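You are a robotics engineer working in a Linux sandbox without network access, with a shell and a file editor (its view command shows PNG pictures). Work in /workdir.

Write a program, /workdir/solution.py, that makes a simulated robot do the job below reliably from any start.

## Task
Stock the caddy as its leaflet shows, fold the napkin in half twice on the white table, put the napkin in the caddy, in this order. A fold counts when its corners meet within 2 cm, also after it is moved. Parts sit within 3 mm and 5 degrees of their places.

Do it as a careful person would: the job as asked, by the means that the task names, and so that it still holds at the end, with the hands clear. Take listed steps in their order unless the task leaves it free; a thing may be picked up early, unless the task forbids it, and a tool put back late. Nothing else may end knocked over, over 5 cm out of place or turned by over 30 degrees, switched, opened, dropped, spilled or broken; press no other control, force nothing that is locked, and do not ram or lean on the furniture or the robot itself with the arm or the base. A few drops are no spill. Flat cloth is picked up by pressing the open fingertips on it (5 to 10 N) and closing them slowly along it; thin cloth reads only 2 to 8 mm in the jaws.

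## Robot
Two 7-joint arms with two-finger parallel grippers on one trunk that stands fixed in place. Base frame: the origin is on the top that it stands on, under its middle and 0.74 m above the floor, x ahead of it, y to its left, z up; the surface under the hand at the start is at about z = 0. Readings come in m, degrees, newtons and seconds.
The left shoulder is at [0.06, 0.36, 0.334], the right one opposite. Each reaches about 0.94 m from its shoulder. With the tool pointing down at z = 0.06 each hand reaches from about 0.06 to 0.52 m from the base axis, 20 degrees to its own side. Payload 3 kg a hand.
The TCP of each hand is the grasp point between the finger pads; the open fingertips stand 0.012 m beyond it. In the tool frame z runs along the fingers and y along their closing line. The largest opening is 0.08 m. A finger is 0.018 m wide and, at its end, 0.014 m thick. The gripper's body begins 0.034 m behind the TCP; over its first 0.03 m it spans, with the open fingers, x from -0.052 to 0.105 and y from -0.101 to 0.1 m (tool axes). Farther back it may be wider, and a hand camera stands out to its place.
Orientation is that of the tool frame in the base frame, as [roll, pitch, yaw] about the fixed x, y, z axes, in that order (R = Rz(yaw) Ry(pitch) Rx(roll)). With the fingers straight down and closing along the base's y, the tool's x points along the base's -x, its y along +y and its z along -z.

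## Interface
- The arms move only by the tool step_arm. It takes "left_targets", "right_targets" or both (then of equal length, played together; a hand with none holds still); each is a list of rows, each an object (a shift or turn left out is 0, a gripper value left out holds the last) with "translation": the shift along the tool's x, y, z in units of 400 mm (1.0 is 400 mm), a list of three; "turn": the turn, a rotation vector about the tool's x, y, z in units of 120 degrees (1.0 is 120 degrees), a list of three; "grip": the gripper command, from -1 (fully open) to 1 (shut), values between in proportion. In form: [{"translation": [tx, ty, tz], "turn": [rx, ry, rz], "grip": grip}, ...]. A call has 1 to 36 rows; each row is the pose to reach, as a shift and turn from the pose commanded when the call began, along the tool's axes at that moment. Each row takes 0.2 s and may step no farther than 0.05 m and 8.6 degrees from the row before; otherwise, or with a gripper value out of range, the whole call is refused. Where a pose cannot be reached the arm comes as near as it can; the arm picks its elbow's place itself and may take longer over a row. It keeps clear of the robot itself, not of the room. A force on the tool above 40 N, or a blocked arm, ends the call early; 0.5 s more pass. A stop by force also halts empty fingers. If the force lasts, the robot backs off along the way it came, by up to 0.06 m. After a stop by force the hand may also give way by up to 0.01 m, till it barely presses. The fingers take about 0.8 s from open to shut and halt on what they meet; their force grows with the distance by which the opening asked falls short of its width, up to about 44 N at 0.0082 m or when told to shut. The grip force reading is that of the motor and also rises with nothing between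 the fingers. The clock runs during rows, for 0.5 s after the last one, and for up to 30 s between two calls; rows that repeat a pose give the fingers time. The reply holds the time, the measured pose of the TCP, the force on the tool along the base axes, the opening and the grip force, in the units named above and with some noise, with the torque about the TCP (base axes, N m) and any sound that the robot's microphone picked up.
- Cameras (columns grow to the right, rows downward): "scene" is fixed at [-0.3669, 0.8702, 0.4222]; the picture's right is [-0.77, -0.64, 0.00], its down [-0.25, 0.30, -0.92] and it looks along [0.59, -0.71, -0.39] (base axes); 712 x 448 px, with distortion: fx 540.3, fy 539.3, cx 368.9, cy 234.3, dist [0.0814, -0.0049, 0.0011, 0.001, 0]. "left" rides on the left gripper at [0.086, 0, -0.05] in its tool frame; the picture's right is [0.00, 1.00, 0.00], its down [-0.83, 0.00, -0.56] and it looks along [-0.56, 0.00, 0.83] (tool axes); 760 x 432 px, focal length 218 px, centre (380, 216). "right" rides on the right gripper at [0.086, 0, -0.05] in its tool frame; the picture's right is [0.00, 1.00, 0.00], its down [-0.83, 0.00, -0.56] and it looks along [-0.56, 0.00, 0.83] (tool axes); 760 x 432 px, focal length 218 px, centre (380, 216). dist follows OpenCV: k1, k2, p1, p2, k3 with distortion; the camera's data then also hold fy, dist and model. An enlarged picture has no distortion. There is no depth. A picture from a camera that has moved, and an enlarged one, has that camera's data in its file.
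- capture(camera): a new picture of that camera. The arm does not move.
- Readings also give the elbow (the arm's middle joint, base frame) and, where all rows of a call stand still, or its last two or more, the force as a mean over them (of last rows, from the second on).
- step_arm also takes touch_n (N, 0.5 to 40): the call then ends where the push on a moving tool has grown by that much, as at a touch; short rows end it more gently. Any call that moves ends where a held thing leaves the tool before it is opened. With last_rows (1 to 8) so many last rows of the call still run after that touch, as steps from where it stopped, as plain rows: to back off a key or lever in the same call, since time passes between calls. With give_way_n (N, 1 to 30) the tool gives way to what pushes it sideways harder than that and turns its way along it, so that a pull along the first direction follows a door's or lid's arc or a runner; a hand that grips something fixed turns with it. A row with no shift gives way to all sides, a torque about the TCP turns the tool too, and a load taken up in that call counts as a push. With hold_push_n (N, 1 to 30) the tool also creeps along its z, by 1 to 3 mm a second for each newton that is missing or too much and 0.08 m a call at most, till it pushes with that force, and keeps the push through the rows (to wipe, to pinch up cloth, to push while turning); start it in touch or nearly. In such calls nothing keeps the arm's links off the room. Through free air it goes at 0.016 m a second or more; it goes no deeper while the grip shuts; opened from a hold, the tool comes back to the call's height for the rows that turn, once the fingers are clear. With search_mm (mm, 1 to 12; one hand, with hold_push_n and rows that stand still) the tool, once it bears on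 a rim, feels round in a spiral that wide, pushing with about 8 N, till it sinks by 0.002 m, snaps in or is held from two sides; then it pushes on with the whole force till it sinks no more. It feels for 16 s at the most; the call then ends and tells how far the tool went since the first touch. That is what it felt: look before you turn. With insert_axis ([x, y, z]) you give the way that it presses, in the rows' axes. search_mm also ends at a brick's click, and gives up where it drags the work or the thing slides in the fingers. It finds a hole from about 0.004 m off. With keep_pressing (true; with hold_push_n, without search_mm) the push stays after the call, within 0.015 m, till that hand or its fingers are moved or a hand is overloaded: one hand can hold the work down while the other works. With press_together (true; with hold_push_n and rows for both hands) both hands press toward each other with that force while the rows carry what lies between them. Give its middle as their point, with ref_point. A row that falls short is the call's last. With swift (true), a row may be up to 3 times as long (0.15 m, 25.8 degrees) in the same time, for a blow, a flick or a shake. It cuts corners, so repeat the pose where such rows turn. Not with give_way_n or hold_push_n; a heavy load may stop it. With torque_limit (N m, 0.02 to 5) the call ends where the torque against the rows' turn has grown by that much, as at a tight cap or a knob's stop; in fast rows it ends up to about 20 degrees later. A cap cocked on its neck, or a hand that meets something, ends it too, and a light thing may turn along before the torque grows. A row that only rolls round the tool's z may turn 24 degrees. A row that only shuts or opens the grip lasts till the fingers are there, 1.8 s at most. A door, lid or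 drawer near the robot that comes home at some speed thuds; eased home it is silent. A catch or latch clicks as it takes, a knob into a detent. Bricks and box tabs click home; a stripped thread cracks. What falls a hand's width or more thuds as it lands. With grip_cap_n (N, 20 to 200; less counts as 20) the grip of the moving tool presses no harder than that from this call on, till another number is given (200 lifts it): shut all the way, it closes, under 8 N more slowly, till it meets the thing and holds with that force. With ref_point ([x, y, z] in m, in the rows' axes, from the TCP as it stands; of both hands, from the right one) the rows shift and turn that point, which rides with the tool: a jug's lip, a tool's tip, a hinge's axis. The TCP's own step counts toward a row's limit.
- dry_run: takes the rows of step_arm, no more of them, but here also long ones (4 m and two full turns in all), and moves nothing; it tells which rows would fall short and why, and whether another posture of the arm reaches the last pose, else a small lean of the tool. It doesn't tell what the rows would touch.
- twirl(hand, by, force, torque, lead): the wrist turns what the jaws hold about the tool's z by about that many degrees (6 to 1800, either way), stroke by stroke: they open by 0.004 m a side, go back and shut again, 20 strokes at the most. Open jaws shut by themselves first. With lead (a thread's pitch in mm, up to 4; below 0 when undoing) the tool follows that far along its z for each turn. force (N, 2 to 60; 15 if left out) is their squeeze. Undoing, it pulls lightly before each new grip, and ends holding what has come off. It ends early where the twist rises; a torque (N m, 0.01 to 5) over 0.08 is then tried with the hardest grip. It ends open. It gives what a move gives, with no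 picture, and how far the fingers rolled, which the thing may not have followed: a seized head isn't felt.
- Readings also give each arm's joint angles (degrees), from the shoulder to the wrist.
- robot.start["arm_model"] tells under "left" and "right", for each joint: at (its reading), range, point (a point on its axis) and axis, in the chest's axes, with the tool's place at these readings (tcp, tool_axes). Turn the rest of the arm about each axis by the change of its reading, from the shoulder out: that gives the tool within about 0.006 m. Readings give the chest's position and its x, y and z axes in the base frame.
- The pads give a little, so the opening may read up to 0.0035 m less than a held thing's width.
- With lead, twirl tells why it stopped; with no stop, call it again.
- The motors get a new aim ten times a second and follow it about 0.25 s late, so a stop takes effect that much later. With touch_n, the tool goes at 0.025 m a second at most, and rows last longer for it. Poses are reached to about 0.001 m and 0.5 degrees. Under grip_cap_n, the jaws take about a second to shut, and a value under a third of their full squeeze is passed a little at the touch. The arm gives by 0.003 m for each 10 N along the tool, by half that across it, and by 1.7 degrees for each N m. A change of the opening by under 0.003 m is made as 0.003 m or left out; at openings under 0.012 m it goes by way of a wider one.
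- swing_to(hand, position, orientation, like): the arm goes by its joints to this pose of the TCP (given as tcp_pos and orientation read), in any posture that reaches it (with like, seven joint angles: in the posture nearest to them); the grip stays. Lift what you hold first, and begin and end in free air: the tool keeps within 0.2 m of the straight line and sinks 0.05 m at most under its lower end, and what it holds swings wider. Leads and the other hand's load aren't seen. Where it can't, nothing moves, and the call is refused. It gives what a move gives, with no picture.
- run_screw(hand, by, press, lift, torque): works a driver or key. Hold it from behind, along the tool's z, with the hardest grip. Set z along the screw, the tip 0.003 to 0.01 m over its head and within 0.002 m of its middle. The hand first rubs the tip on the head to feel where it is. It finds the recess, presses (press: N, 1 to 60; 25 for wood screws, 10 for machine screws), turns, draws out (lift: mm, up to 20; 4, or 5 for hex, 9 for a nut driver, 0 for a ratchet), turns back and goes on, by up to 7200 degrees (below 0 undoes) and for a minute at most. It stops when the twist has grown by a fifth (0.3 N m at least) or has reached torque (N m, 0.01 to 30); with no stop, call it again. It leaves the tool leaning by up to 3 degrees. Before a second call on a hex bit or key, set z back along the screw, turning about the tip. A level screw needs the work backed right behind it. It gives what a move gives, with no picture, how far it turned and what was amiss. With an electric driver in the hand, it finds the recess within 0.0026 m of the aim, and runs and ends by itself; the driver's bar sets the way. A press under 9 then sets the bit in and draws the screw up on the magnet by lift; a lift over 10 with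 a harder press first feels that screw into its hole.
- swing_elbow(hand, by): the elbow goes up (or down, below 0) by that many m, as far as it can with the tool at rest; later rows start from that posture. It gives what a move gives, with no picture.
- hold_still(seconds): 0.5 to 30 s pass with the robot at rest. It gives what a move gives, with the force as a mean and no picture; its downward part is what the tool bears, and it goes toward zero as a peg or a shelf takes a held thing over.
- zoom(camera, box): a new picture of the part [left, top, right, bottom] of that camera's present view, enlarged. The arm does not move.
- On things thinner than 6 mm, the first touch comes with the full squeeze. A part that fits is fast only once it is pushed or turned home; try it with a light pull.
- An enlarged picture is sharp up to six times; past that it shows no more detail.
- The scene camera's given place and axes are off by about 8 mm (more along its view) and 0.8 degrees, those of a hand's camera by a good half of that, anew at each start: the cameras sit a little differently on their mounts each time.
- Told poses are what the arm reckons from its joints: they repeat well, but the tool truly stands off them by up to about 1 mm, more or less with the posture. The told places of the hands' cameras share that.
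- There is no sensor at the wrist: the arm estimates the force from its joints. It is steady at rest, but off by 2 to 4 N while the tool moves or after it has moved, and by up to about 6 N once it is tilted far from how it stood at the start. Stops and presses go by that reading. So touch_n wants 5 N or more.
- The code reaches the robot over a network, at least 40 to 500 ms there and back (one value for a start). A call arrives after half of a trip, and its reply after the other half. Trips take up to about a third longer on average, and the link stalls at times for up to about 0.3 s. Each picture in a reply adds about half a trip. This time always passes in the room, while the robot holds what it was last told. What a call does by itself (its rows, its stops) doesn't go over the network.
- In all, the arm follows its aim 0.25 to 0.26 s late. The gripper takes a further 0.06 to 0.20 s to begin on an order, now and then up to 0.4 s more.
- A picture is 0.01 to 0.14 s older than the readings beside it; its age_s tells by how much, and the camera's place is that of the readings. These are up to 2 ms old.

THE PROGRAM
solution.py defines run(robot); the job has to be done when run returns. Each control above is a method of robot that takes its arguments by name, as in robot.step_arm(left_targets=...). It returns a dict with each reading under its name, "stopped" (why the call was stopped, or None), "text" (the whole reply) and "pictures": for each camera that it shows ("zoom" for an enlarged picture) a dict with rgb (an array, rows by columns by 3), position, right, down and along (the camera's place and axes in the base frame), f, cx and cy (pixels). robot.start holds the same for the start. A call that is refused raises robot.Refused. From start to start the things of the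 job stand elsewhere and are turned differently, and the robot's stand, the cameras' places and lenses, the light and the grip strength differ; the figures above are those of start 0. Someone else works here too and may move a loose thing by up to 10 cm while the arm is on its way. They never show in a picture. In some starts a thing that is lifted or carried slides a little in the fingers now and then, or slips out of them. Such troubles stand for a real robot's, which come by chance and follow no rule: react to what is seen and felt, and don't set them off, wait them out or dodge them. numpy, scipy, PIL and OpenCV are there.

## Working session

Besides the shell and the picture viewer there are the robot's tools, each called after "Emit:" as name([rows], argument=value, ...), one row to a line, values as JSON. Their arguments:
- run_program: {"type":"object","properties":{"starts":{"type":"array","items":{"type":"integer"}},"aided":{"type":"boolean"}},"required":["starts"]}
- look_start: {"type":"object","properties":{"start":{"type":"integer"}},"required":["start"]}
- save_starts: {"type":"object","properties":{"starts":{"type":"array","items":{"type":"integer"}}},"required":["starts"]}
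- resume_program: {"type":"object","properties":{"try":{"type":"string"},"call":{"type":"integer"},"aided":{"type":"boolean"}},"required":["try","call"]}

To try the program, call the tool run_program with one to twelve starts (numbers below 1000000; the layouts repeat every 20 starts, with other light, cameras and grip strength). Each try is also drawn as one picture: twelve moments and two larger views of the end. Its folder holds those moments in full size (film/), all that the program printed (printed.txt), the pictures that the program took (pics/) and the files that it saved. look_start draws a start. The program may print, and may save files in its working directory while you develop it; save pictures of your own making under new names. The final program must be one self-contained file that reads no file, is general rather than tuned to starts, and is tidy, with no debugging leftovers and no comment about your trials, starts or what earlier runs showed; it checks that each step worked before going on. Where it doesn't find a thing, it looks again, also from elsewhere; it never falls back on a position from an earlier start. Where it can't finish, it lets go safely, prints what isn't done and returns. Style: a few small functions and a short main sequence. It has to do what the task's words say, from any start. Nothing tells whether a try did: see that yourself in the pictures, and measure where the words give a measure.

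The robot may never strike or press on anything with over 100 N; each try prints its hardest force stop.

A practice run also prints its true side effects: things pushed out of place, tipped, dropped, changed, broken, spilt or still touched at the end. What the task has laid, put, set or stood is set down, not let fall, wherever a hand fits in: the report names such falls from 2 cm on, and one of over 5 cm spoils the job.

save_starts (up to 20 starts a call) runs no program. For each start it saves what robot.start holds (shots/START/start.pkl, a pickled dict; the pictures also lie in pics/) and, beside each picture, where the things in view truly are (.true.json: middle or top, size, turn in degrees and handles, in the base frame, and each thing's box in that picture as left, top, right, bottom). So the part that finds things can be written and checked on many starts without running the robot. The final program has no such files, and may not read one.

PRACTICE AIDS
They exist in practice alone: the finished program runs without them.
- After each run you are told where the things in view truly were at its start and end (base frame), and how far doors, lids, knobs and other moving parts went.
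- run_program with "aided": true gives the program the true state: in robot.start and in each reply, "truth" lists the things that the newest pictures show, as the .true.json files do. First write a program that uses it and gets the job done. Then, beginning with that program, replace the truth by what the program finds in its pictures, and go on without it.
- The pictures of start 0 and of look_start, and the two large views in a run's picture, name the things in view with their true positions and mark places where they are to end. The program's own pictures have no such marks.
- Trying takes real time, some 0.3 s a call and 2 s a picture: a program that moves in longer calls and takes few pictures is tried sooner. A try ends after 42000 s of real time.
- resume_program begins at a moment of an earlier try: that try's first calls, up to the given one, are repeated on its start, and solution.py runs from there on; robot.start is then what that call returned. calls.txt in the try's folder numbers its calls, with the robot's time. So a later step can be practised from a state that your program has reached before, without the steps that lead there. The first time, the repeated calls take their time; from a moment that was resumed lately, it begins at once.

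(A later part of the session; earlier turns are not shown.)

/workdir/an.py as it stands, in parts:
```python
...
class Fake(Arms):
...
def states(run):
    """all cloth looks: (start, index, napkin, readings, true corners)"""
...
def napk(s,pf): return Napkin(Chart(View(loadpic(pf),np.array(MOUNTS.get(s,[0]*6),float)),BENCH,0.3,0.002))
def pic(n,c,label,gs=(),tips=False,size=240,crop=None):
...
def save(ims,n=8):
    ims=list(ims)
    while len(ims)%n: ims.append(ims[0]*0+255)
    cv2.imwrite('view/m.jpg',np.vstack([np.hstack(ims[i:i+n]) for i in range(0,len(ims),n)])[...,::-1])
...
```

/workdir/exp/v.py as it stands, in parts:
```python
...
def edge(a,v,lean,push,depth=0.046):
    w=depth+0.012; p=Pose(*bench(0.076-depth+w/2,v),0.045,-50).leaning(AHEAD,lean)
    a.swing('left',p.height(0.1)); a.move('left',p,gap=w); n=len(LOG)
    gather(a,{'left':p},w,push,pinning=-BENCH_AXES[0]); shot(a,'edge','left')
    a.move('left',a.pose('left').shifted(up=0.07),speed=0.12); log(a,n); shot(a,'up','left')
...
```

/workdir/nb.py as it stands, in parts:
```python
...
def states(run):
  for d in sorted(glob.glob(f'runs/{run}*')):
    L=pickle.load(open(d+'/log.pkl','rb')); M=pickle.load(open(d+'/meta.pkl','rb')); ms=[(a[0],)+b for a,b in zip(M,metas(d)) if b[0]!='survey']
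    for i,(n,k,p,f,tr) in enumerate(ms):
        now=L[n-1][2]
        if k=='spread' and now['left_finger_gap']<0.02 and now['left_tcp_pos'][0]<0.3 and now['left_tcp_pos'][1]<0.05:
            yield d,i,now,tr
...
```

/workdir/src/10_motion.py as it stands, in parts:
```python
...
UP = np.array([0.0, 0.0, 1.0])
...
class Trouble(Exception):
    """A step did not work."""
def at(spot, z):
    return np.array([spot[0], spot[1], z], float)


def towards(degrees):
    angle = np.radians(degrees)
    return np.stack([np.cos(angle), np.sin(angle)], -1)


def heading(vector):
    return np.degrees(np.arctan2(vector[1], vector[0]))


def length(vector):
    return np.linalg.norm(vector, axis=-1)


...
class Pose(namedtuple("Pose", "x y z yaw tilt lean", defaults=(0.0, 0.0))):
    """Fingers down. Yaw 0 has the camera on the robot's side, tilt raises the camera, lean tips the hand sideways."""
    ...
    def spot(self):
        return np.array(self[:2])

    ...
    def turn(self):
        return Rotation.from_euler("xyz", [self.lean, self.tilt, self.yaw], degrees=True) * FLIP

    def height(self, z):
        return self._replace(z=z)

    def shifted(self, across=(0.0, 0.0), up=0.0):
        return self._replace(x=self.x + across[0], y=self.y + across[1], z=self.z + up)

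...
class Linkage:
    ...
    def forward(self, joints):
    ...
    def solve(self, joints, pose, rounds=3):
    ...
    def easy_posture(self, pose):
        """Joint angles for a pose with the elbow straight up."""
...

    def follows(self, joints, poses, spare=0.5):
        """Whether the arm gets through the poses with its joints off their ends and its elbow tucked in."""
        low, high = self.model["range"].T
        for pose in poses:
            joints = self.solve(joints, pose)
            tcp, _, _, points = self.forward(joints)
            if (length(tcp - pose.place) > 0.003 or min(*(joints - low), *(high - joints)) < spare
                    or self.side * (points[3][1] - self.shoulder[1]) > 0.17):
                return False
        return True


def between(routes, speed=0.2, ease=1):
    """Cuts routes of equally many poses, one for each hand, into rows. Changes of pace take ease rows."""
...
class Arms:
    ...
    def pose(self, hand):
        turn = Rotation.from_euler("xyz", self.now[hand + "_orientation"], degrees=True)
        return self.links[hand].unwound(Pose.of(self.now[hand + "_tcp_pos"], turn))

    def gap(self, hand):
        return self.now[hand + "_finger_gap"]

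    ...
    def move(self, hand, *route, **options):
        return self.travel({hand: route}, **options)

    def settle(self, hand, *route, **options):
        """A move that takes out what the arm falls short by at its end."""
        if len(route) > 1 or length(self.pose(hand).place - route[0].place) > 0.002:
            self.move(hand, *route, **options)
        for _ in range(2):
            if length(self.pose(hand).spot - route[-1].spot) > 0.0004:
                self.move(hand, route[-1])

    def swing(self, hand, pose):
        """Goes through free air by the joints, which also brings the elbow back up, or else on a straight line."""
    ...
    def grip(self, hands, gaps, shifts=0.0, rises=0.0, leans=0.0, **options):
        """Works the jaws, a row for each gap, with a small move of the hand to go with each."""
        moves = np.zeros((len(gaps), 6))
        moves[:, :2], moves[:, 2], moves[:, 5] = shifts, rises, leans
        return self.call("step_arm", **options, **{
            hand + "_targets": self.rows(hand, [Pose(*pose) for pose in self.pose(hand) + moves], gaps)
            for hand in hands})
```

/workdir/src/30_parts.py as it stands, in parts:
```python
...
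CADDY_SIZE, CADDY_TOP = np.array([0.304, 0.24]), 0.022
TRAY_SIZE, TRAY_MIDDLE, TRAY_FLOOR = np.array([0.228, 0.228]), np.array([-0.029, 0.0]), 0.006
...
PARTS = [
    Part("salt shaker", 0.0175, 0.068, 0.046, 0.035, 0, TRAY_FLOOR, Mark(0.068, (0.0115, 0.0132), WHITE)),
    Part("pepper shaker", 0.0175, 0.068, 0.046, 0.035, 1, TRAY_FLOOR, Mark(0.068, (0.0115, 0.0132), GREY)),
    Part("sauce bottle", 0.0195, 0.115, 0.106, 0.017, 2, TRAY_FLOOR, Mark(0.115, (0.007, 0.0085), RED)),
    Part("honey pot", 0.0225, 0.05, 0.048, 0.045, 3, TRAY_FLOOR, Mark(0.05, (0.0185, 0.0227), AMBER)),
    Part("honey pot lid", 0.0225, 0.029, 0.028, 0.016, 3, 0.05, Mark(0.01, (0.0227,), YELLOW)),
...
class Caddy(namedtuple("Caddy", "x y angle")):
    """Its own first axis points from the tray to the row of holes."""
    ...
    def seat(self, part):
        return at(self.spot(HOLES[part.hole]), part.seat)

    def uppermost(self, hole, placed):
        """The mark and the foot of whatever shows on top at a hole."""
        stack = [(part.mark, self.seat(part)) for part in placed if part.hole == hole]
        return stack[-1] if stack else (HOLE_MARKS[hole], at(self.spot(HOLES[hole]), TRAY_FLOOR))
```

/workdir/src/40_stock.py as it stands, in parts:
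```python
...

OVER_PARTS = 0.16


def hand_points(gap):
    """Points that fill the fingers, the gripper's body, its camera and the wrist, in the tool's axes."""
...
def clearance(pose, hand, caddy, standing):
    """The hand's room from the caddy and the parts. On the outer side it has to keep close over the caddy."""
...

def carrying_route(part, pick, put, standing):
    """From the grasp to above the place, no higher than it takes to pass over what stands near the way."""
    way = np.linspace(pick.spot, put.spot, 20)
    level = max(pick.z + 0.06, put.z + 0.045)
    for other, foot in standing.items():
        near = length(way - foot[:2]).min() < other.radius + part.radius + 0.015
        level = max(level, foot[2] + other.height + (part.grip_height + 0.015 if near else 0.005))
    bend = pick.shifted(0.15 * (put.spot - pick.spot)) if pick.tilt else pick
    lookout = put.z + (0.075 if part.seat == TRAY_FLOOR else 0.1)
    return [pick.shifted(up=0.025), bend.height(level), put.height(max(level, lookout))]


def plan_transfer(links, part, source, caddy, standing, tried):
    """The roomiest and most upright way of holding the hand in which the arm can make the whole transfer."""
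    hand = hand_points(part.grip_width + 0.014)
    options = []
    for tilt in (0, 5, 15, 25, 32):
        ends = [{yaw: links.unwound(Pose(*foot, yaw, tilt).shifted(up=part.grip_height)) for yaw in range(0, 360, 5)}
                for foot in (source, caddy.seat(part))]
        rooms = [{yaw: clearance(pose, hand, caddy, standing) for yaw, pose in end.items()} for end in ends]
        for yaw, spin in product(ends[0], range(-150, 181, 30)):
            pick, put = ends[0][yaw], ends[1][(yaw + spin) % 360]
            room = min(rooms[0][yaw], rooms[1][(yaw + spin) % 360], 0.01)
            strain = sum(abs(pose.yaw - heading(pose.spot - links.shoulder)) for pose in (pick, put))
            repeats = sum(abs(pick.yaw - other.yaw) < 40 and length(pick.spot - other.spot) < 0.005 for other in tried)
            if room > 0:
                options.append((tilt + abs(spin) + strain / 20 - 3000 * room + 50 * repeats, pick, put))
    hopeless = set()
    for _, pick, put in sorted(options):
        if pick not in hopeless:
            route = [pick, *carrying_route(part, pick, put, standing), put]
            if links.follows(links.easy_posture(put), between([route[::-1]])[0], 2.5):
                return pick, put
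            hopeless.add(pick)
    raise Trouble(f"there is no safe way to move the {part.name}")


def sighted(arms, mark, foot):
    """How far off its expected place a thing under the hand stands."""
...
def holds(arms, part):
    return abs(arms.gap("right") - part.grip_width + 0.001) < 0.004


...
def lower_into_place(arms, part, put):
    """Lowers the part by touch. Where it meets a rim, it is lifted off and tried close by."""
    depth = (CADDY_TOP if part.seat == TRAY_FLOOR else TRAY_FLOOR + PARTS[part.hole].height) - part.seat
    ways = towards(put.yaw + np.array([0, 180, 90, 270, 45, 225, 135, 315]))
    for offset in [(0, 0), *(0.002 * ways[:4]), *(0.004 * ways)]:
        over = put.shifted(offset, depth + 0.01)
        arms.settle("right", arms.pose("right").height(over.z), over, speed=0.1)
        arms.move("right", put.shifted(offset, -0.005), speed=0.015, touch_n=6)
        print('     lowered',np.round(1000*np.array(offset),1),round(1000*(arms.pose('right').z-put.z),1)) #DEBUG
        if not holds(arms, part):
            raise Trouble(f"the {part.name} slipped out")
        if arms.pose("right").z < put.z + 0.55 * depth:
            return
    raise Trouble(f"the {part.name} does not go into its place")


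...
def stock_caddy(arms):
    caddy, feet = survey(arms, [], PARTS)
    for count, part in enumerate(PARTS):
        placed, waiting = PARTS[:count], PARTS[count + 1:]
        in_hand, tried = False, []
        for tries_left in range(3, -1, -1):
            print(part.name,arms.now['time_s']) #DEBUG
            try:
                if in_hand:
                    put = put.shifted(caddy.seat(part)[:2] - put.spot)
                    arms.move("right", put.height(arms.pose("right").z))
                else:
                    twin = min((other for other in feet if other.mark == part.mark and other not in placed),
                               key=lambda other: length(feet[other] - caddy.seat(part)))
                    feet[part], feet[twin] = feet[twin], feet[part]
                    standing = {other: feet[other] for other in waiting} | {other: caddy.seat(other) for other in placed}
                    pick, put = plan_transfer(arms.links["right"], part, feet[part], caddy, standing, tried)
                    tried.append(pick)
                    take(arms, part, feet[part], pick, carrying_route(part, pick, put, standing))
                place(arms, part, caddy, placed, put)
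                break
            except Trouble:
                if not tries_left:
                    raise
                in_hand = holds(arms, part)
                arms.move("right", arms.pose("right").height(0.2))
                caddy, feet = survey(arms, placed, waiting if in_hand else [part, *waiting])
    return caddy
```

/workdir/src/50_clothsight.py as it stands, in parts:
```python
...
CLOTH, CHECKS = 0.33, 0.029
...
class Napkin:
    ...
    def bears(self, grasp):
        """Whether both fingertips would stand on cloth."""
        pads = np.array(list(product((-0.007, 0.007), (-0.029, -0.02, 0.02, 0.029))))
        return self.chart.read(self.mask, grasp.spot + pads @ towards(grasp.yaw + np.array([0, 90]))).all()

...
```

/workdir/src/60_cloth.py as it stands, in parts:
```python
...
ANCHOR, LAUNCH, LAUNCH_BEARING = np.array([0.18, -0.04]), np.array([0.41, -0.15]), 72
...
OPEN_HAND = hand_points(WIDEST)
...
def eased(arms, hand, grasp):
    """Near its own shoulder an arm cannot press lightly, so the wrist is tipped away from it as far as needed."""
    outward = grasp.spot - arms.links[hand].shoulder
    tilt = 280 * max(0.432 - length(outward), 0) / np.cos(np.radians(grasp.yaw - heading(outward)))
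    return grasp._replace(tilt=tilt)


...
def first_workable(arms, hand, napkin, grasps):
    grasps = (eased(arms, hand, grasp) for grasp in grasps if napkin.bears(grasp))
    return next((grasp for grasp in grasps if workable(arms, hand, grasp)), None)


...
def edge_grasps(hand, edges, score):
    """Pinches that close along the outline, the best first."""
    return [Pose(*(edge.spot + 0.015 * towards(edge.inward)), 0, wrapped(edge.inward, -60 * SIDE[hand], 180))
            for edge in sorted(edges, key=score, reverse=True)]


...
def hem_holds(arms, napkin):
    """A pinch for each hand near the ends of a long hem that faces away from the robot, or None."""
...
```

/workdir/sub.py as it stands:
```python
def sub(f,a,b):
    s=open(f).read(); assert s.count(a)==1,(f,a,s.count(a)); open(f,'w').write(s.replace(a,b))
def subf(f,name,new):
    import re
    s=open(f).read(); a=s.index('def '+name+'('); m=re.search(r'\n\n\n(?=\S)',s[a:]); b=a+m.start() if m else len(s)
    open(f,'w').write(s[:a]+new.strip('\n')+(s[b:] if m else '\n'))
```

```bash
cd /workdir && cat > t19.py <<'E'
from an import *
lk=LK['right']; low,high=lk.model['range'].T
for j,z in (([-42,14,22,149,-17,19,115],.078),([-55,-10,39,148,10,40,96],.21),([-66,-12,50,148,14,41,92],.21)):
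    j=np.array(j,float)
    for p in between([[Pose(.477,-.49,z,-120),Pose(.477,-.49,.047,-120)]],0.05)[0]:
        j=lk.solve(j,p)
    print(j.round(),lk.forward(j)[3][3])
for s in (42,44,45,48,51,53):
  L=pickle.load(open(f'runs/094_start{s}/log.pkl','rb'))
  m=max(L[:130],key=lambda l:l[2]['right_joint angles'][6]); print(s,m[2]['time_s'],m[2]['right_joint angles'],m[2]['right_elbow'],min(l[2]['right_elbow'][1] for l in L[:130]))
E
python3 t19.py; for s in 46 49 43; do grep -n -B3 -A12 TROUBLE runs/094_start$s/printed.txt | head -24 | cut -c1-200; done
```

```text
[-39.  20.  17. 147. -22.  15. 119.] [ 0.22 -0.45  0.61]
[-48.  21.  24. 146. -31.  17. 126.] [ 0.21 -0.47  0.6 ]
[-56.  23.  31. 146. -39.  19. 131.] [ 0.2  -0.49  0.6 ]
42 57.6 [-38.4, 13.8, 18.4, 148.6, -13.8, 18.7, 112.7] [0.1952, -0.4341, 0.6219] -0.457
44 55.9 [-34.9, 13.7, 15.4, 148.4, -11.3, 18.7, 110.9] [0.1969, -0.4289, 0.622] -0.4588
45 63.2 [-38.8, 13.8, 19.0, 148.6, -14.4, 18.9, 113.2] [0.195, -0.434, 0.622] -0.4541
48 65.7 [-34.2, 13.3, 14.8, 149.1, -11.8, 18.1, 111.3] [0.1962, -0.427, 0.6231] -0.4601
51 55.5 [-40.2, 13.7, 20.1, 148.7, -15.3, 18.9, 114.4] [0.1929, -0.435, 0.6231] -0.452
53 57.6 [-40.3, 14.0, 20.2, 148.7, -14.8, 18.6, 113.2] [0.194, -0.436, 0.6221] -0.459
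5-     sighted [1.  0.3] 0.51/0.51
6-pepper shaker 42.0
7-     sighted [ 0.4 -0.3] 0.42/0.42
8:TROUBLE a move ended early: stopped in row 4 (right hand): the held thing left the tool; the commanded pose is now the measured one
9-     search 0.35/0.13     search 0.27/0.02     search 0.54/0.11     search 0.50/0.14     search 0.56/0.54     search 0.54/0.19     search 0.61/0.11pepper shaker 74.7
10-     sighted [0.6 0.1] 0.48/0.48
11-     sighted [ 0.9 -0.6] 0.46/0.46
12-     lowered [0 0] -0.2
13-     sighted [-1.6  0.6] 0.39/0.39
14-sauce bottle 102.0
15-     sighted [ 0.2 -0.4] 0.25/0.25
16-     sighted [ 1.9 -0.8] 0.40/0.40
17-     lowered [0 0] 0.2
18-     sighted [-0.   0.2] 0.26/0.36
19-honey pot 122.1
20-     sighted [ 0.1 -0.4] 0.47/0.47
--
54-   T spread [[50, -106], [141, 93], [144, 315], [58, 95]] z [ 3  1 72  1] open 0.34 top 0.078
55-   A0.34
56-   pinch ('right', [22, 12], 75, 7, 0.0029, 17) 307
57:TROUBLE the right hand finds no bare hem
58-   T spread [[51, -111], [137, 95], [55, 236], [67, 86]] z [3 1 1 1] open 0.3 top 0.055
59-   A0.29
60-   pinch ('left', [58, -68], -131, 0, 0.0022, 20) 334
10-     sighted [ 0.1 -0.7] 0.48/0.48
11-sauce bottle 73.0
12-     sighted [ 0.3 -0.8] 0.28/0.37
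13:TROUBLE a move ended early: stopped in row 4 (right hand): the held thing left the tool; the commanded pose is now the measured one
14-     search 0.24/0.04     search 0.56/0.14     search 0.58/0.12     search 0.61/0.52     search 0.52/0.22     search 0.58/0.13sauce bottle 106.0
15-     sighted [ 0.5 -0.8] 0.26/0.26
16-     sighted [ 1.5 -1.1] 0.37/0.37
17-     lowered [0 0] 0.3
18-     sighted [-0.3 -0.3] 0.40/0.40
19-honey pot 130.6
20-     sighted [0.1 0.2] 0.53/0.53
21-     sighted [ 1.3 -1.2] 0.50/0.50
22-     lowered [0 0] -0.3
23-     sighted [-0.8  0.9] 0.48/0.48
24-honey pot lid 152.9
25-     sighted [0.3 0.5] 0.61/0.61
--
56-   T spread [[38, -19], [111, 64], [139, 315], [58, 87]] z [ 1  1 70  1] open 0.3 top 0.078
57-   A0.29
58-   pinch ('right', [112, -30], 4, 0, 0.0031, 32) 360
59:TROUBLE the right hand finds no bare hem
60-   T spread [[39, -34], [111, 61], [110, 279], [61, 87]] z [1 1 1 1] open 0.3 top 0.044
61-   A0.29
62-   pinch ('left', [45, -10], -102, 0, 0.0022, 32) 387
25-     sighted [0. 1.] 0.43/0.43
26-salt cap 120.7
27-     sighted [-0.2 -0. ] 0.60/0.60
28:TROUBLE a move ended early: stopped in row 9 (right hand): the held thing left the tool; the commanded pose is now the measured one
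29-     search 0.53/0.31     search 0.31/0.22     search 0.54/0.11salt cap 152.3
30:TROUBLE there is no safe way to move the salt cap
31-     search 0.52/0.32     search 0.32/0.21     search 0.55/0.11salt cap 173.8
32:TROUBLE there is no safe way to move the salt cap
33-     search 0.51/0.31     search 0.31/0.20     search 0.58/0.10salt cap 195.2
34:TROUBLE there is no safe way to move the salt cap
35-EXC Trouble('there is no safe way to move the salt cap') [('run', 1207), ('main', 1270), ('stock_caddy', 619), ('plan_transfer', 541)]
36-real 320.85510659217834 21:36:30
37-.
38-.
39-.
40-                                                                                                                                                                                                     
```

View /workdir/runs/094_start43/film.png

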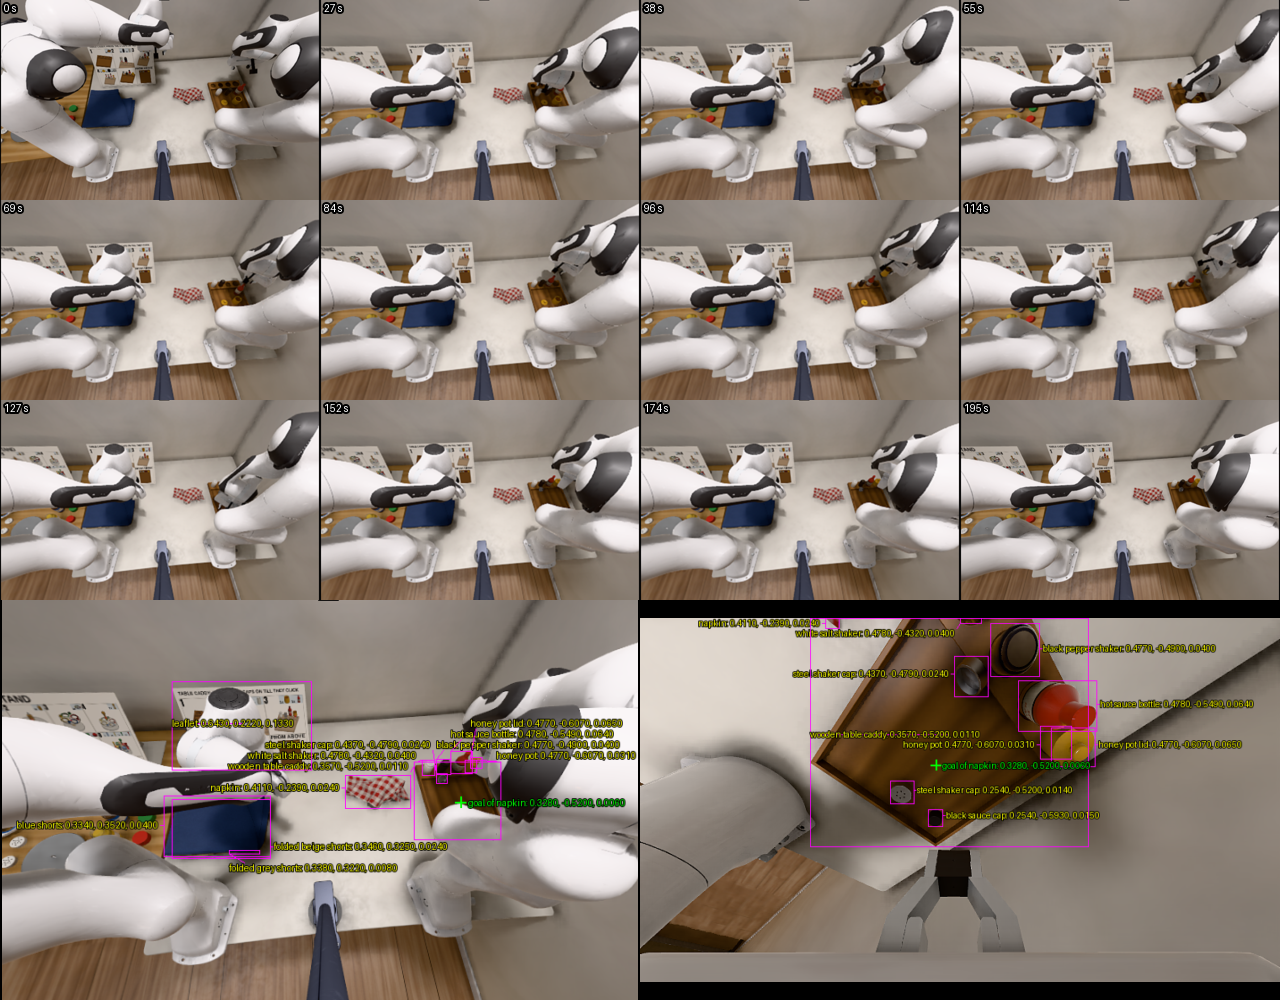

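```bash
cd /workdir
cat sub.py; cat > t20.py <<'E'
from an import *
def hem_grasps(hand, napkin, tip):
    edges = [edge for edge in napkin.edges() if 0.028 < length(edge.spot - tip.spot) < 0.065]
    return edge_grasps(hand, edges, lambda edge: edge.merit - 4 * length(edge.spot - tip.spot))
def next_corner(arms, napkin):
    held = arms.pose("left").spot
    tips = [tip for tip in napkin.tips() if tip.merit > 0.05 and 0.18 < length(tip.spot - held) < 0.325 and heading(tip.spot - held) > -35]
    return first_workable(arms, "right", napkin, [g for tip in sorted(tips, key=lambda tip: -heading(tip.spot - held)) for g in hem_grasps("right", napkin, tip)]),tips
ims=[]
for s,j,k,pf,now,c in states('094'):
    a=Fake(now)
    if a.gap('left')<0.01 and length(a.pose('left').spot-ANCHOR)<0.01:
        n=napk(s,pf); g,tips=next_corner(a,n); dl=length(c[:,:2]-ANCHOR); A=dl.argmin()
        why=''
        if g is None and tips:
            gs=[eased(a,'right',g) for t in tips for g in hem_grasps('right',n,t) if n.bears(g)]
            why=[(round(g.tilt),round(g.yaw),round(1000*cdist(*[p.place+p.turn.apply(OPEN_HAND) for p in (a.pose('left'),g)]).min()),round(1000*length(np.linspace(LK['right'].shoulder,g.spot)-ANCHOR).min()),round(1000*length(g.spot-ANCHOR))) for g in gs[:4]]
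        B=None if g is None else length(c[:,:2]-g.spot).argmin()
        print(s,j,'A',A,int(1000*dl[A]),'Lyaw',round(a.pose('left').yaw),'area %.2f'%(n.area/CLOTH**2),None if g is None else (B,int(1000*length(c[B,:2]-g.spot)),round(g.yaw),round(g.tilt),int(1000*length(g.spot-ANCHOR))),why,'HEM' if hem_holds(Fake(now|{'left_finger_gap':.08}),n) else '')
        ims.append(pic(n,c,f'{s}/{j}',[g],True))
save(ims[int(sys.argv[1]):][:56])
E
python3 t20.py 0 | grep -v "^   hem"
```

```text
def sub(f,a,b):
    s=open(f).read(); assert s.count(a)==1,(f,a,s.count(a)); open(f,'w').write(s.replace(a,b))
def subf(f,name,new):
    import re
    s=open(f).read(); a=s.index('def '+name+'('); m=re.search(r'\n\n\n(?=\S)',s[a:]); b=a+m.start() if m else len(s)
    open(f,'w').write(s[:a]+new.strip('\n')+(s[b:] if m else '\n'))
42 2 A 2 45 Lyaw -68 area 0.65 None [(0, 37, 32, 173, 224), (0, 34, 40, 180, 232), (7, 81, 1, 136, 168), (8, 81, 1, 131, 160)] 
42 5 A 2 43 Lyaw -45 area 0.75 (np.int64(3), 20, 32, 0, 265)  HEM
42 22 A 0 104 Lyaw -46 area 0.54 None  HEM
42 25 A 0 120 Lyaw -60 area 0.36 None  
42 28 A 0 71 Lyaw -41 area 0.40 None  
42 30 A 0 70 Lyaw -37 area 0.70 None  
42 33 A 2 41 Lyaw -62 area 0.64 (np.int64(3), 67, 29, 0, 239)  
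44 2 A 2 45 Lyaw -62 area 0.51 (np.int64(1), 39, 70, 0, 245)  
44 5 A 2 60 Lyaw -44 area 0.56 None [(0, 22, 34, 144, 190), (0, 28, 36, 155, 203), (1, 28, 39, 160, 205), (0, 18, 21, 137, 182)] 
44 7 A 2 57 Lyaw -53 area 0.47 (np.int64(3), 33, 67, 0, 251)  
44 10 A 0 8 Lyaw -23 area 0.48 None [(0, 86, 33, 137, 192), (0, 87, 26, 133, 184), (0, -7, 37, 153, 205), (0, -6, 37, 157, 205)] 
44 12 A 0 28 Lyaw -57 area 0.38 (np.int64(1), 37, -10, 28, 234)  
44 15 A 2 41 Lyaw -59 area 0.63 (np.int64(3), 61, 11, 0, 209)  
44 17 A 2 41 Lyaw -62 area 0.65 (np.int64(3), 30, 25, 0, 219)  
44 21 A 0 48 Lyaw 2 area 0.33 (np.int64(3), 32, 73, 0, 225)  
44 24 A 1 99 Lyaw -46 area 0.67 None  
44 26 A 1 105 Lyaw -67 area 0.42 None  
44 29 A 0 7 Lyaw -52 area 0.32 (np.int64(3), 33, -4, 7, 238)  
45 2 A 2 46 Lyaw -66 area 0.51 (np.int64(1), 34, 65, 3, 243)  
45 4 A 2 44 Lyaw -39 area 0.52 (np.int64(3), 16, 34, 0, 231)  
45 7 A 2 49 Lyaw -37 area 0.45 None [(0, 102, 8, 117, 171), (0, 99, 5, 113, 162), (0, 11, 32, 136, 193), (0, 10, 32, 140, 194)] 
45 10 A 2 55 Lyaw -43 area 0.43 None [(2, 9, 28, 148, 189), (6, 92, 2, 125, 159), (4, 6, 32, 152, 191), (6, 89, 1, 117, 150)] 
45 18 A 0 44 Lyaw -47 area 0.55 None  
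45 20 A 0 47 Lyaw -52 area 0.44 None  
45 27 A 0 43 Lyaw -72 area 0.59 None  HEM
45 29 A 0 34 Lyaw -63 area 0.49 (np.int64(1), 56, 7, 8, 199)  
45 32 A 2 49 Lyaw -47 area 0.71 (np.int64(1), 27, 31, 0, 228)  
45 34 A 2 49 Lyaw -28 area 0.52 (np.int64(1), 36, 38, 0, 222)  
45 37 A 0 33 Lyaw -30 area 0.47 (np.int64(3), 35, -7, 0, 256)  
46 6 A 0 23 Lyaw -37 area 0.73 (np.int64(1), 47, 1, 0, 238)  
46 9 A 2 38 Lyaw -21 area 0.47 (np.int64(1), 39, -6, 0, 247)  
46 14 A 0 52 Lyaw -29 area 0.47 (np.int64(3), 37, 84, 0, 224)  
46 18 A 3 77 Lyaw -47 area 0.37 None  
46 29 A 2 34 Lyaw -28 area 0.51 (np.int64(1), 24, 14, 0, 227)  
46 31 A 2 19 Lyaw -33 area 0.48 (np.int64(1), 29, -9, 0, 264)  
46 34 A 1 24 Lyaw -41 area 0.82 None [(0, 95, 14, 101, 223), (0, 9, 28, 118, 239), (0, 4, 29, 122, 238), (0, 99, 10, 98, 216)] 
47 2 A 2 45 Lyaw -42 area 0.78 (np.int64(1), 31, 16, 0, 234)  
47 5 A 0 36 Lyaw -58 area 0.59 None  
47 7 A 0 36 Lyaw -70 area 0.61 (np.int64(1), 45, 18, 0, 228)  
47 11 A 2 39 Lyaw -31 area 0.48 (np.int64(1), 39, 0, 0, 244)  
47 18 A 2 128 Lyaw -67 area 0.36 (np.int64(3), 32, 4, 11, 209)  
47 21 A 0 44 Lyaw -43 area 0.64 (np.int64(3), 37, 12, 0, 237)  
47 24 A 2 42 Lyaw 12 area 0.36 (np.int64(3), 36, 86, 0, 217)  
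47 31 A 3 44 Lyaw -22 area 0.59 (np.int64(0), 34, 93, 0, 233)  
48 3 A 2 45 Lyaw -43 area 0.74 (np.int64(1), 37, 14, 0, 268)  
48 6 A 0 47 Lyaw -13 area 0.45 (np.int64(1), 35, 18, 0, 215)  
48 12 A 2 16 Lyaw -36 area 0.45 (np.int64(1), 29, -8, 0, 234)  
48 16 A 0 14 Lyaw -26 area 0.46 None  
48 18 A 0 17 Lyaw -31 area 0.53 None  
48 30 A 0 76 Lyaw -51 area 0.41 None  
48 32 A 0 84 Lyaw -55 area 0.34 None  
48 36 A 2 37 Lyaw -40 area 0.64 (np.int64(1), 23, 14, 0, 236)  
49 6 A 3 81 Lyaw -42 area 0.49 (np.int64(1), 19, 15, 13, 189)  
49 8 A 3 95 Lyaw -42 area 0.50 None  
49 11 A 1 33 Lyaw -38 area 0.47 (np.int64(2), 40, -18, 0, 275)  
49 28 A 1 26 Lyaw -38 area 0.67 None  
49 31 A 1 79 Lyaw -62 area 0.48 (np.int64(3), 47, -27, 7, 265)  
51 2 A 2 46 Lyaw -43 area 0.43 (np.int64(1), 32, 81, 0, 237)  
51 8 A 2 61 Lyaw -48 area 0.41 (np.int64(3), 18, -15, 5, 215)  
51 10 A 2 67 Lyaw -31 area 0.43 (np.int64(3), 17, -2, 0, 224)  
51 13 A 2 77 Lyaw -41 area 0.41 (np.int64(3), 36, -20, 17, 232)  
51 17 A 0 20 Lyaw -44 area 0.60 None  
51 19 A 0 19 Lyaw -60 area 0.61 None  
51 26 A 0 56 Lyaw -62 area 0.60 None  
51 28 A 0 16 Lyaw -39 area 0.66 None  HEM
51 32 A 1 5 Lyaw -28 area 0.61 (np.int64(0), 29, 15, 0, 236)  
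51 36 A 1 5 Lyaw -64 area 0.50 (np.int64(0), 34, -11, 2, 240)  
53 2 A 2 46 Lyaw -67 area 0.59 (np.int64(1), 38, -4, 0, 270)  
53 5 A 0 65 Lyaw -19 area 0.50 None  
53 7 A 0 62 Lyaw -45 area 0.37 None  
53 14 A 2 56 Lyaw -36 area 0.47 None  
53 16 A 2 55 Lyaw -23 area 0.55 None  
53 19 A 0 34 Lyaw -25 area 0.42 (np.int64(3), 37, 63, 2, 222)  
53 22 A 1 29 Lyaw -38 area 0.65 (np.int64(2), 38, 12, 0, 255)  HEM
53 29 A 0 1 Lyaw -53 area 0.42 (np.int64(1), 43, -15, 0, 248)  
53 33 A 1 43 Lyaw -49 area 0.50 (np.int64(2), 41, -16, 4, 217)  
53 35 A 1 45 Lyaw -40 area 0.38 (np.int64(0), 22, -12, 13, 227)  
```

```bash
cd /workdir && cat > e.py <<'E'
from sub import *
f='src/40_stock.py'
sub(f,"OVER_PARTS = 0.16\n","OVER_PARTS = 0.16\n")
subf(f,'carrying_route','''
def socket_depth(part):
    return (CADDY_TOP if part.seat == TRAY_FLOOR else TRAY_FLOOR + PARTS[part.hole].height) - part.seat


def way_to(pick, put):
    """From above the place, and turning only once it is off the row, to where the hand looks at the part."""
    way = pick.spot - put.spot
    lookout = pick.shifted(-0.15 * bool(pick.tilt) * way).height(max(pick.z + 0.06, 0.13))
    return [put.height(OVER_PARTS), put.shifted(way / 2).height(OVER_PARTS), lookout]


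def carrying_route(part, pick, put, caddy, standing):
    """From the grasp to above the place, as low as there is room, so that a part that slips has not far to fall."""
    foot = np.c_[part.radius * towards(np.arange(0, 360, 30)), np.full(12, -part.grip_height)]
    load = np.vstack([hand_points(part.grip_width), pick.turn.inv().apply(foot)])
    way, lifted = put.spot - pick.spot, pick.shifted(up=0.015)
    shares = max(1 - 0.09 / max(length(way), 0.09), 0), 0.15 * bool(pick.tilt)
    for share, level in product(shares, np.arange(put.z + socket_depth(part) + 0.015, 0.22, 0.01)):
        route = [lifted, lifted.shifted(share * way), lifted.shifted(share * way).height(level), put.height(level)]
        if all(clearance(pose.shifted(up=-0.008), load, caddy, standing) > 0.002 for pose in between([route], 0.06)[0]):
            return route
    return None
''')
sub(f,'''            route = [pick, *carrying_route(part, pick, put, standing), put]
            if links.follows(links.easy_posture(put), between([route[::-1]])[0], 2.5):
                return pick, put
''','''            route = carrying_route(part, pick, put, caddy, standing)
            if route and links.follows(links.easy_posture(put.height(OVER_PARTS)),
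                                       between([[*way_to(pick, put), pick, *route, put]])[0], 2.5):
                return pick, route, put
''')
subf(f,'take','''
def aim(arms, part, caddy, placed, put):
    """Turns the hand over the middle of the caddy, and then gives the put, corrected by a close look at the place."""
    middle = caddy.spot((0.05, 0.02))
    arms.move("right", arms.pose("right").height(0.19), arms.pose("right")._replace(x=middle[0], y=middle[1], z=0.19))
    arms.swing("right", put._replace(x=middle[0], y=middle[1], z=0.19))
    arms.move("right", put.height(0.19), put.shifted(up=0.075 if part.seat == TRAY_FLOOR else 0.1))
    return put.shifted(sighted(arms, *caddy.uppermost(part.hole, placed)))


def take(arms, part, foot, pick, put):
    arms.move("right", *way_to(pick, put), gap=part.grip_width + 0.014)
    pick = pick.shifted(sighted(arms, part.mark, foot))
    arms.settle("right", pick.height(foot[2] + part.height + 0.022))
    if arms.move("right", pick, speed=0.025, touch_n=8)["stopped"] and arms.pose("right").z > pick.z + 0.003:
        raise Trouble(f"the fingers met something beside the {part.name}")
    arms.settle("right", pick)
    arms.grip(["right"], [0])
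    if not holds(arms, part):
        raise Trouble(f"the {part.name} is not between the fingers")
''')
sub(f,"    depth = (CADDY_TOP if part.seat == TRAY_FLOOR else TRAY_FLOOR + PARTS[part.hole].height) - part.seat\n","    depth = socket_depth(part)\n")
subf(f,'place','''
def place(arms, part, put):
    lower_into_place(arms, part, put)
    if part.name.endswith("cap"):
        reply = arms.grip(["right"], [0] * 8, hold_push_n=28, insert_axis=put.turn.inv().apply(-UP).tolist())
        if "snap" not in reply["text"] and arms.pose("right").z > put.z + 0.0005:
            raise Trouble(f"the {part.name} did not click")
    arms.grip(["right"], [part.grip_width + 0.012])
    arms.move("right", arms.pose("right").shifted(up=0.07))
    sighted(arms, part.mark, at(put.spot, part.seat))
''')
sub(f,'''                    put = put.shifted(caddy.seat(part)[:2] - put.spot)
                    arms.move("right", put.height(arms.pose("right").z))
''','''                    put = aim(arms, part, caddy, placed, put.shifted(caddy.seat(part)[:2] - put.spot))
''')
sub(f,'''                    pick, put = plan_transfer(arms.links["right"], part, feet[part], caddy, standing, tried)
                    tried.append(pick)
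                    take(arms, part, feet[part], pick, carrying_route(part, pick, put, standing))
                place(arms, part, caddy, placed, put)
''','''                    pick, route, put = plan_transfer(arms.links["right"], part, feet[part], caddy, standing, tried)
                    tried.append(pick)
                    put = aim(arms, part, caddy, placed, put)
                    take(arms, part, feet[part], pick, put)
                    arms.move("right", *route, speed=0.1)
                place(arms, part, put)
''')
sub('src/10_motion.py','def follows(self, joints, poses, spare=0.5):','def follows(self, joints, poses, spare=-6.0):')
E
python3 e.py; cat > t21.py <<'E'
from an import *
caddy=Caddy(0.357,-0.52,0.)
F=[(0.402,-0.447),(0.402,-0.52),(0.402,-0.593),(0.328,-0.56),(0.328,-0.48),(0.254,-0.447),(0.254,-0.52),(0.254,-0.593)]
feet={p:at(f,TRAY_FLOOR) for p,f in zip(PARTS,F)}
for i,p in enumerate(PARTS):
    t=time.time(); standing={o:feet[o] for o in PARTS[i+1:]}|{o:caddy.seat(o) for o in PARTS[:i]}
    pick,route,put=plan_transfer(LK['right'],p,feet[p],caddy,standing,[])
    print(p.name,np.round(pick,3).tolist(),[np.round(r[:3],3).tolist() for r in route[1:]],np.round(put,3).tolist(),round(time.time()-t,1))
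    m=caddy.spot((0.05,0.02)); h=put._replace(x=m[0],y=m[1],z=.19); j=LK['right'].easy_posture(h); print('   hub',j.round(),LK['right'].follows(j,between([[h,put.height(.19),put.shifted(up=.075),*way_to(pick,put),pick,*route,put]])[0],0))
E
python3 t21.py
```

```text
salt shaker [0.402, -0.447, 0.052, -30.0, 0.0, 0.0] [[0.402, -0.447, 0.067], [0.402, -0.447, 0.083], [0.477, -0.434, 0.083]] [0.477, -0.434, 0.052, -30.0, 0.0, 0.0] 0.4
   hub [-22. -15.  -0. 160.  -0.  36.   8.] True
pepper shaker [0.402, -0.52, 0.052, -120.0, 0.0, 0.0] [[0.402, -0.52, 0.067], [0.402, -0.52, 0.083], [0.477, -0.491, 0.083]] [0.477, -0.491, 0.052, -120.0, 0.0, 0.0] 0.4
   hub [-22. -15.  -0. 160.  -0.  36.  98.] True
sauce bottle [0.402, -0.593, 0.112, -60.0, 0.0, 0.0] [[0.402, -0.593, 0.127], [0.402, -0.593, 0.143], [0.477, -0.549, 0.143]] [0.477, -0.549, 0.112, -60.0, 0.0, 0.0] 0.4
   hub [-22. -15.  -0. 160.  -0.  36.  38.] True
honey pot [0.328, -0.56, 0.054, -65.0, 0.0, 0.0] [[0.328, -0.56, 0.069], [0.328, -0.56, 0.105], [0.477, -0.606, 0.105]] [0.477, -0.606, 0.054, -65.0, 0.0, 0.0] 0.4
   hub [-22. -15.  -0. 160.  -0.  36.  43.] True
honey pot lid [0.328, -0.48, 0.034, -90.0, 5.0, 0.0] [[0.35, -0.499, 0.049], [0.35, -0.499, 0.109], [0.477, -0.606, 0.109]] [0.477, -0.606, 0.078, -90.0, 5.0, 0.0] 1.1
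   hub [-23. -15.  -0. 158.   7.  38.  61.] True
salt cap [0.254, -0.447, 0.022, -45.0, 25.0, 0.0] [[0.287, -0.445, 0.037], [0.287, -0.445, 0.105], [0.477, -0.434, 0.105]] [0.477, -0.434, 0.08, -45.0, 25.0, 0.0] 11.8
   hub [-26.  -3.  -0. 143.   9.  64.  14.] True
pepper cap [0.254, -0.52, 0.022, 40.0, 25.0, 0.0] [[0.287, -0.516, 0.037], [0.287, -0.516, 0.115], [0.477, -0.491, 0.115]] [0.477, -0.491, 0.08, 40.0, 25.0, 0.0] 6.1
   hub [-14.  -8.   0. 150. -24.  56. -37.] True
sauce cap [0.254, -0.593, 0.022, -90.0, 5.0, 0.0] [[0.287, -0.586, 0.037], [0.287, -0.586, 0.152], [0.477, -0.549, 0.152]] [0.477, -0.549, 0.122, -90.0, 5.0, 0.0] 0.9
   hub [-23. -15.  -0. 158.   7.  38.  61.] True
```

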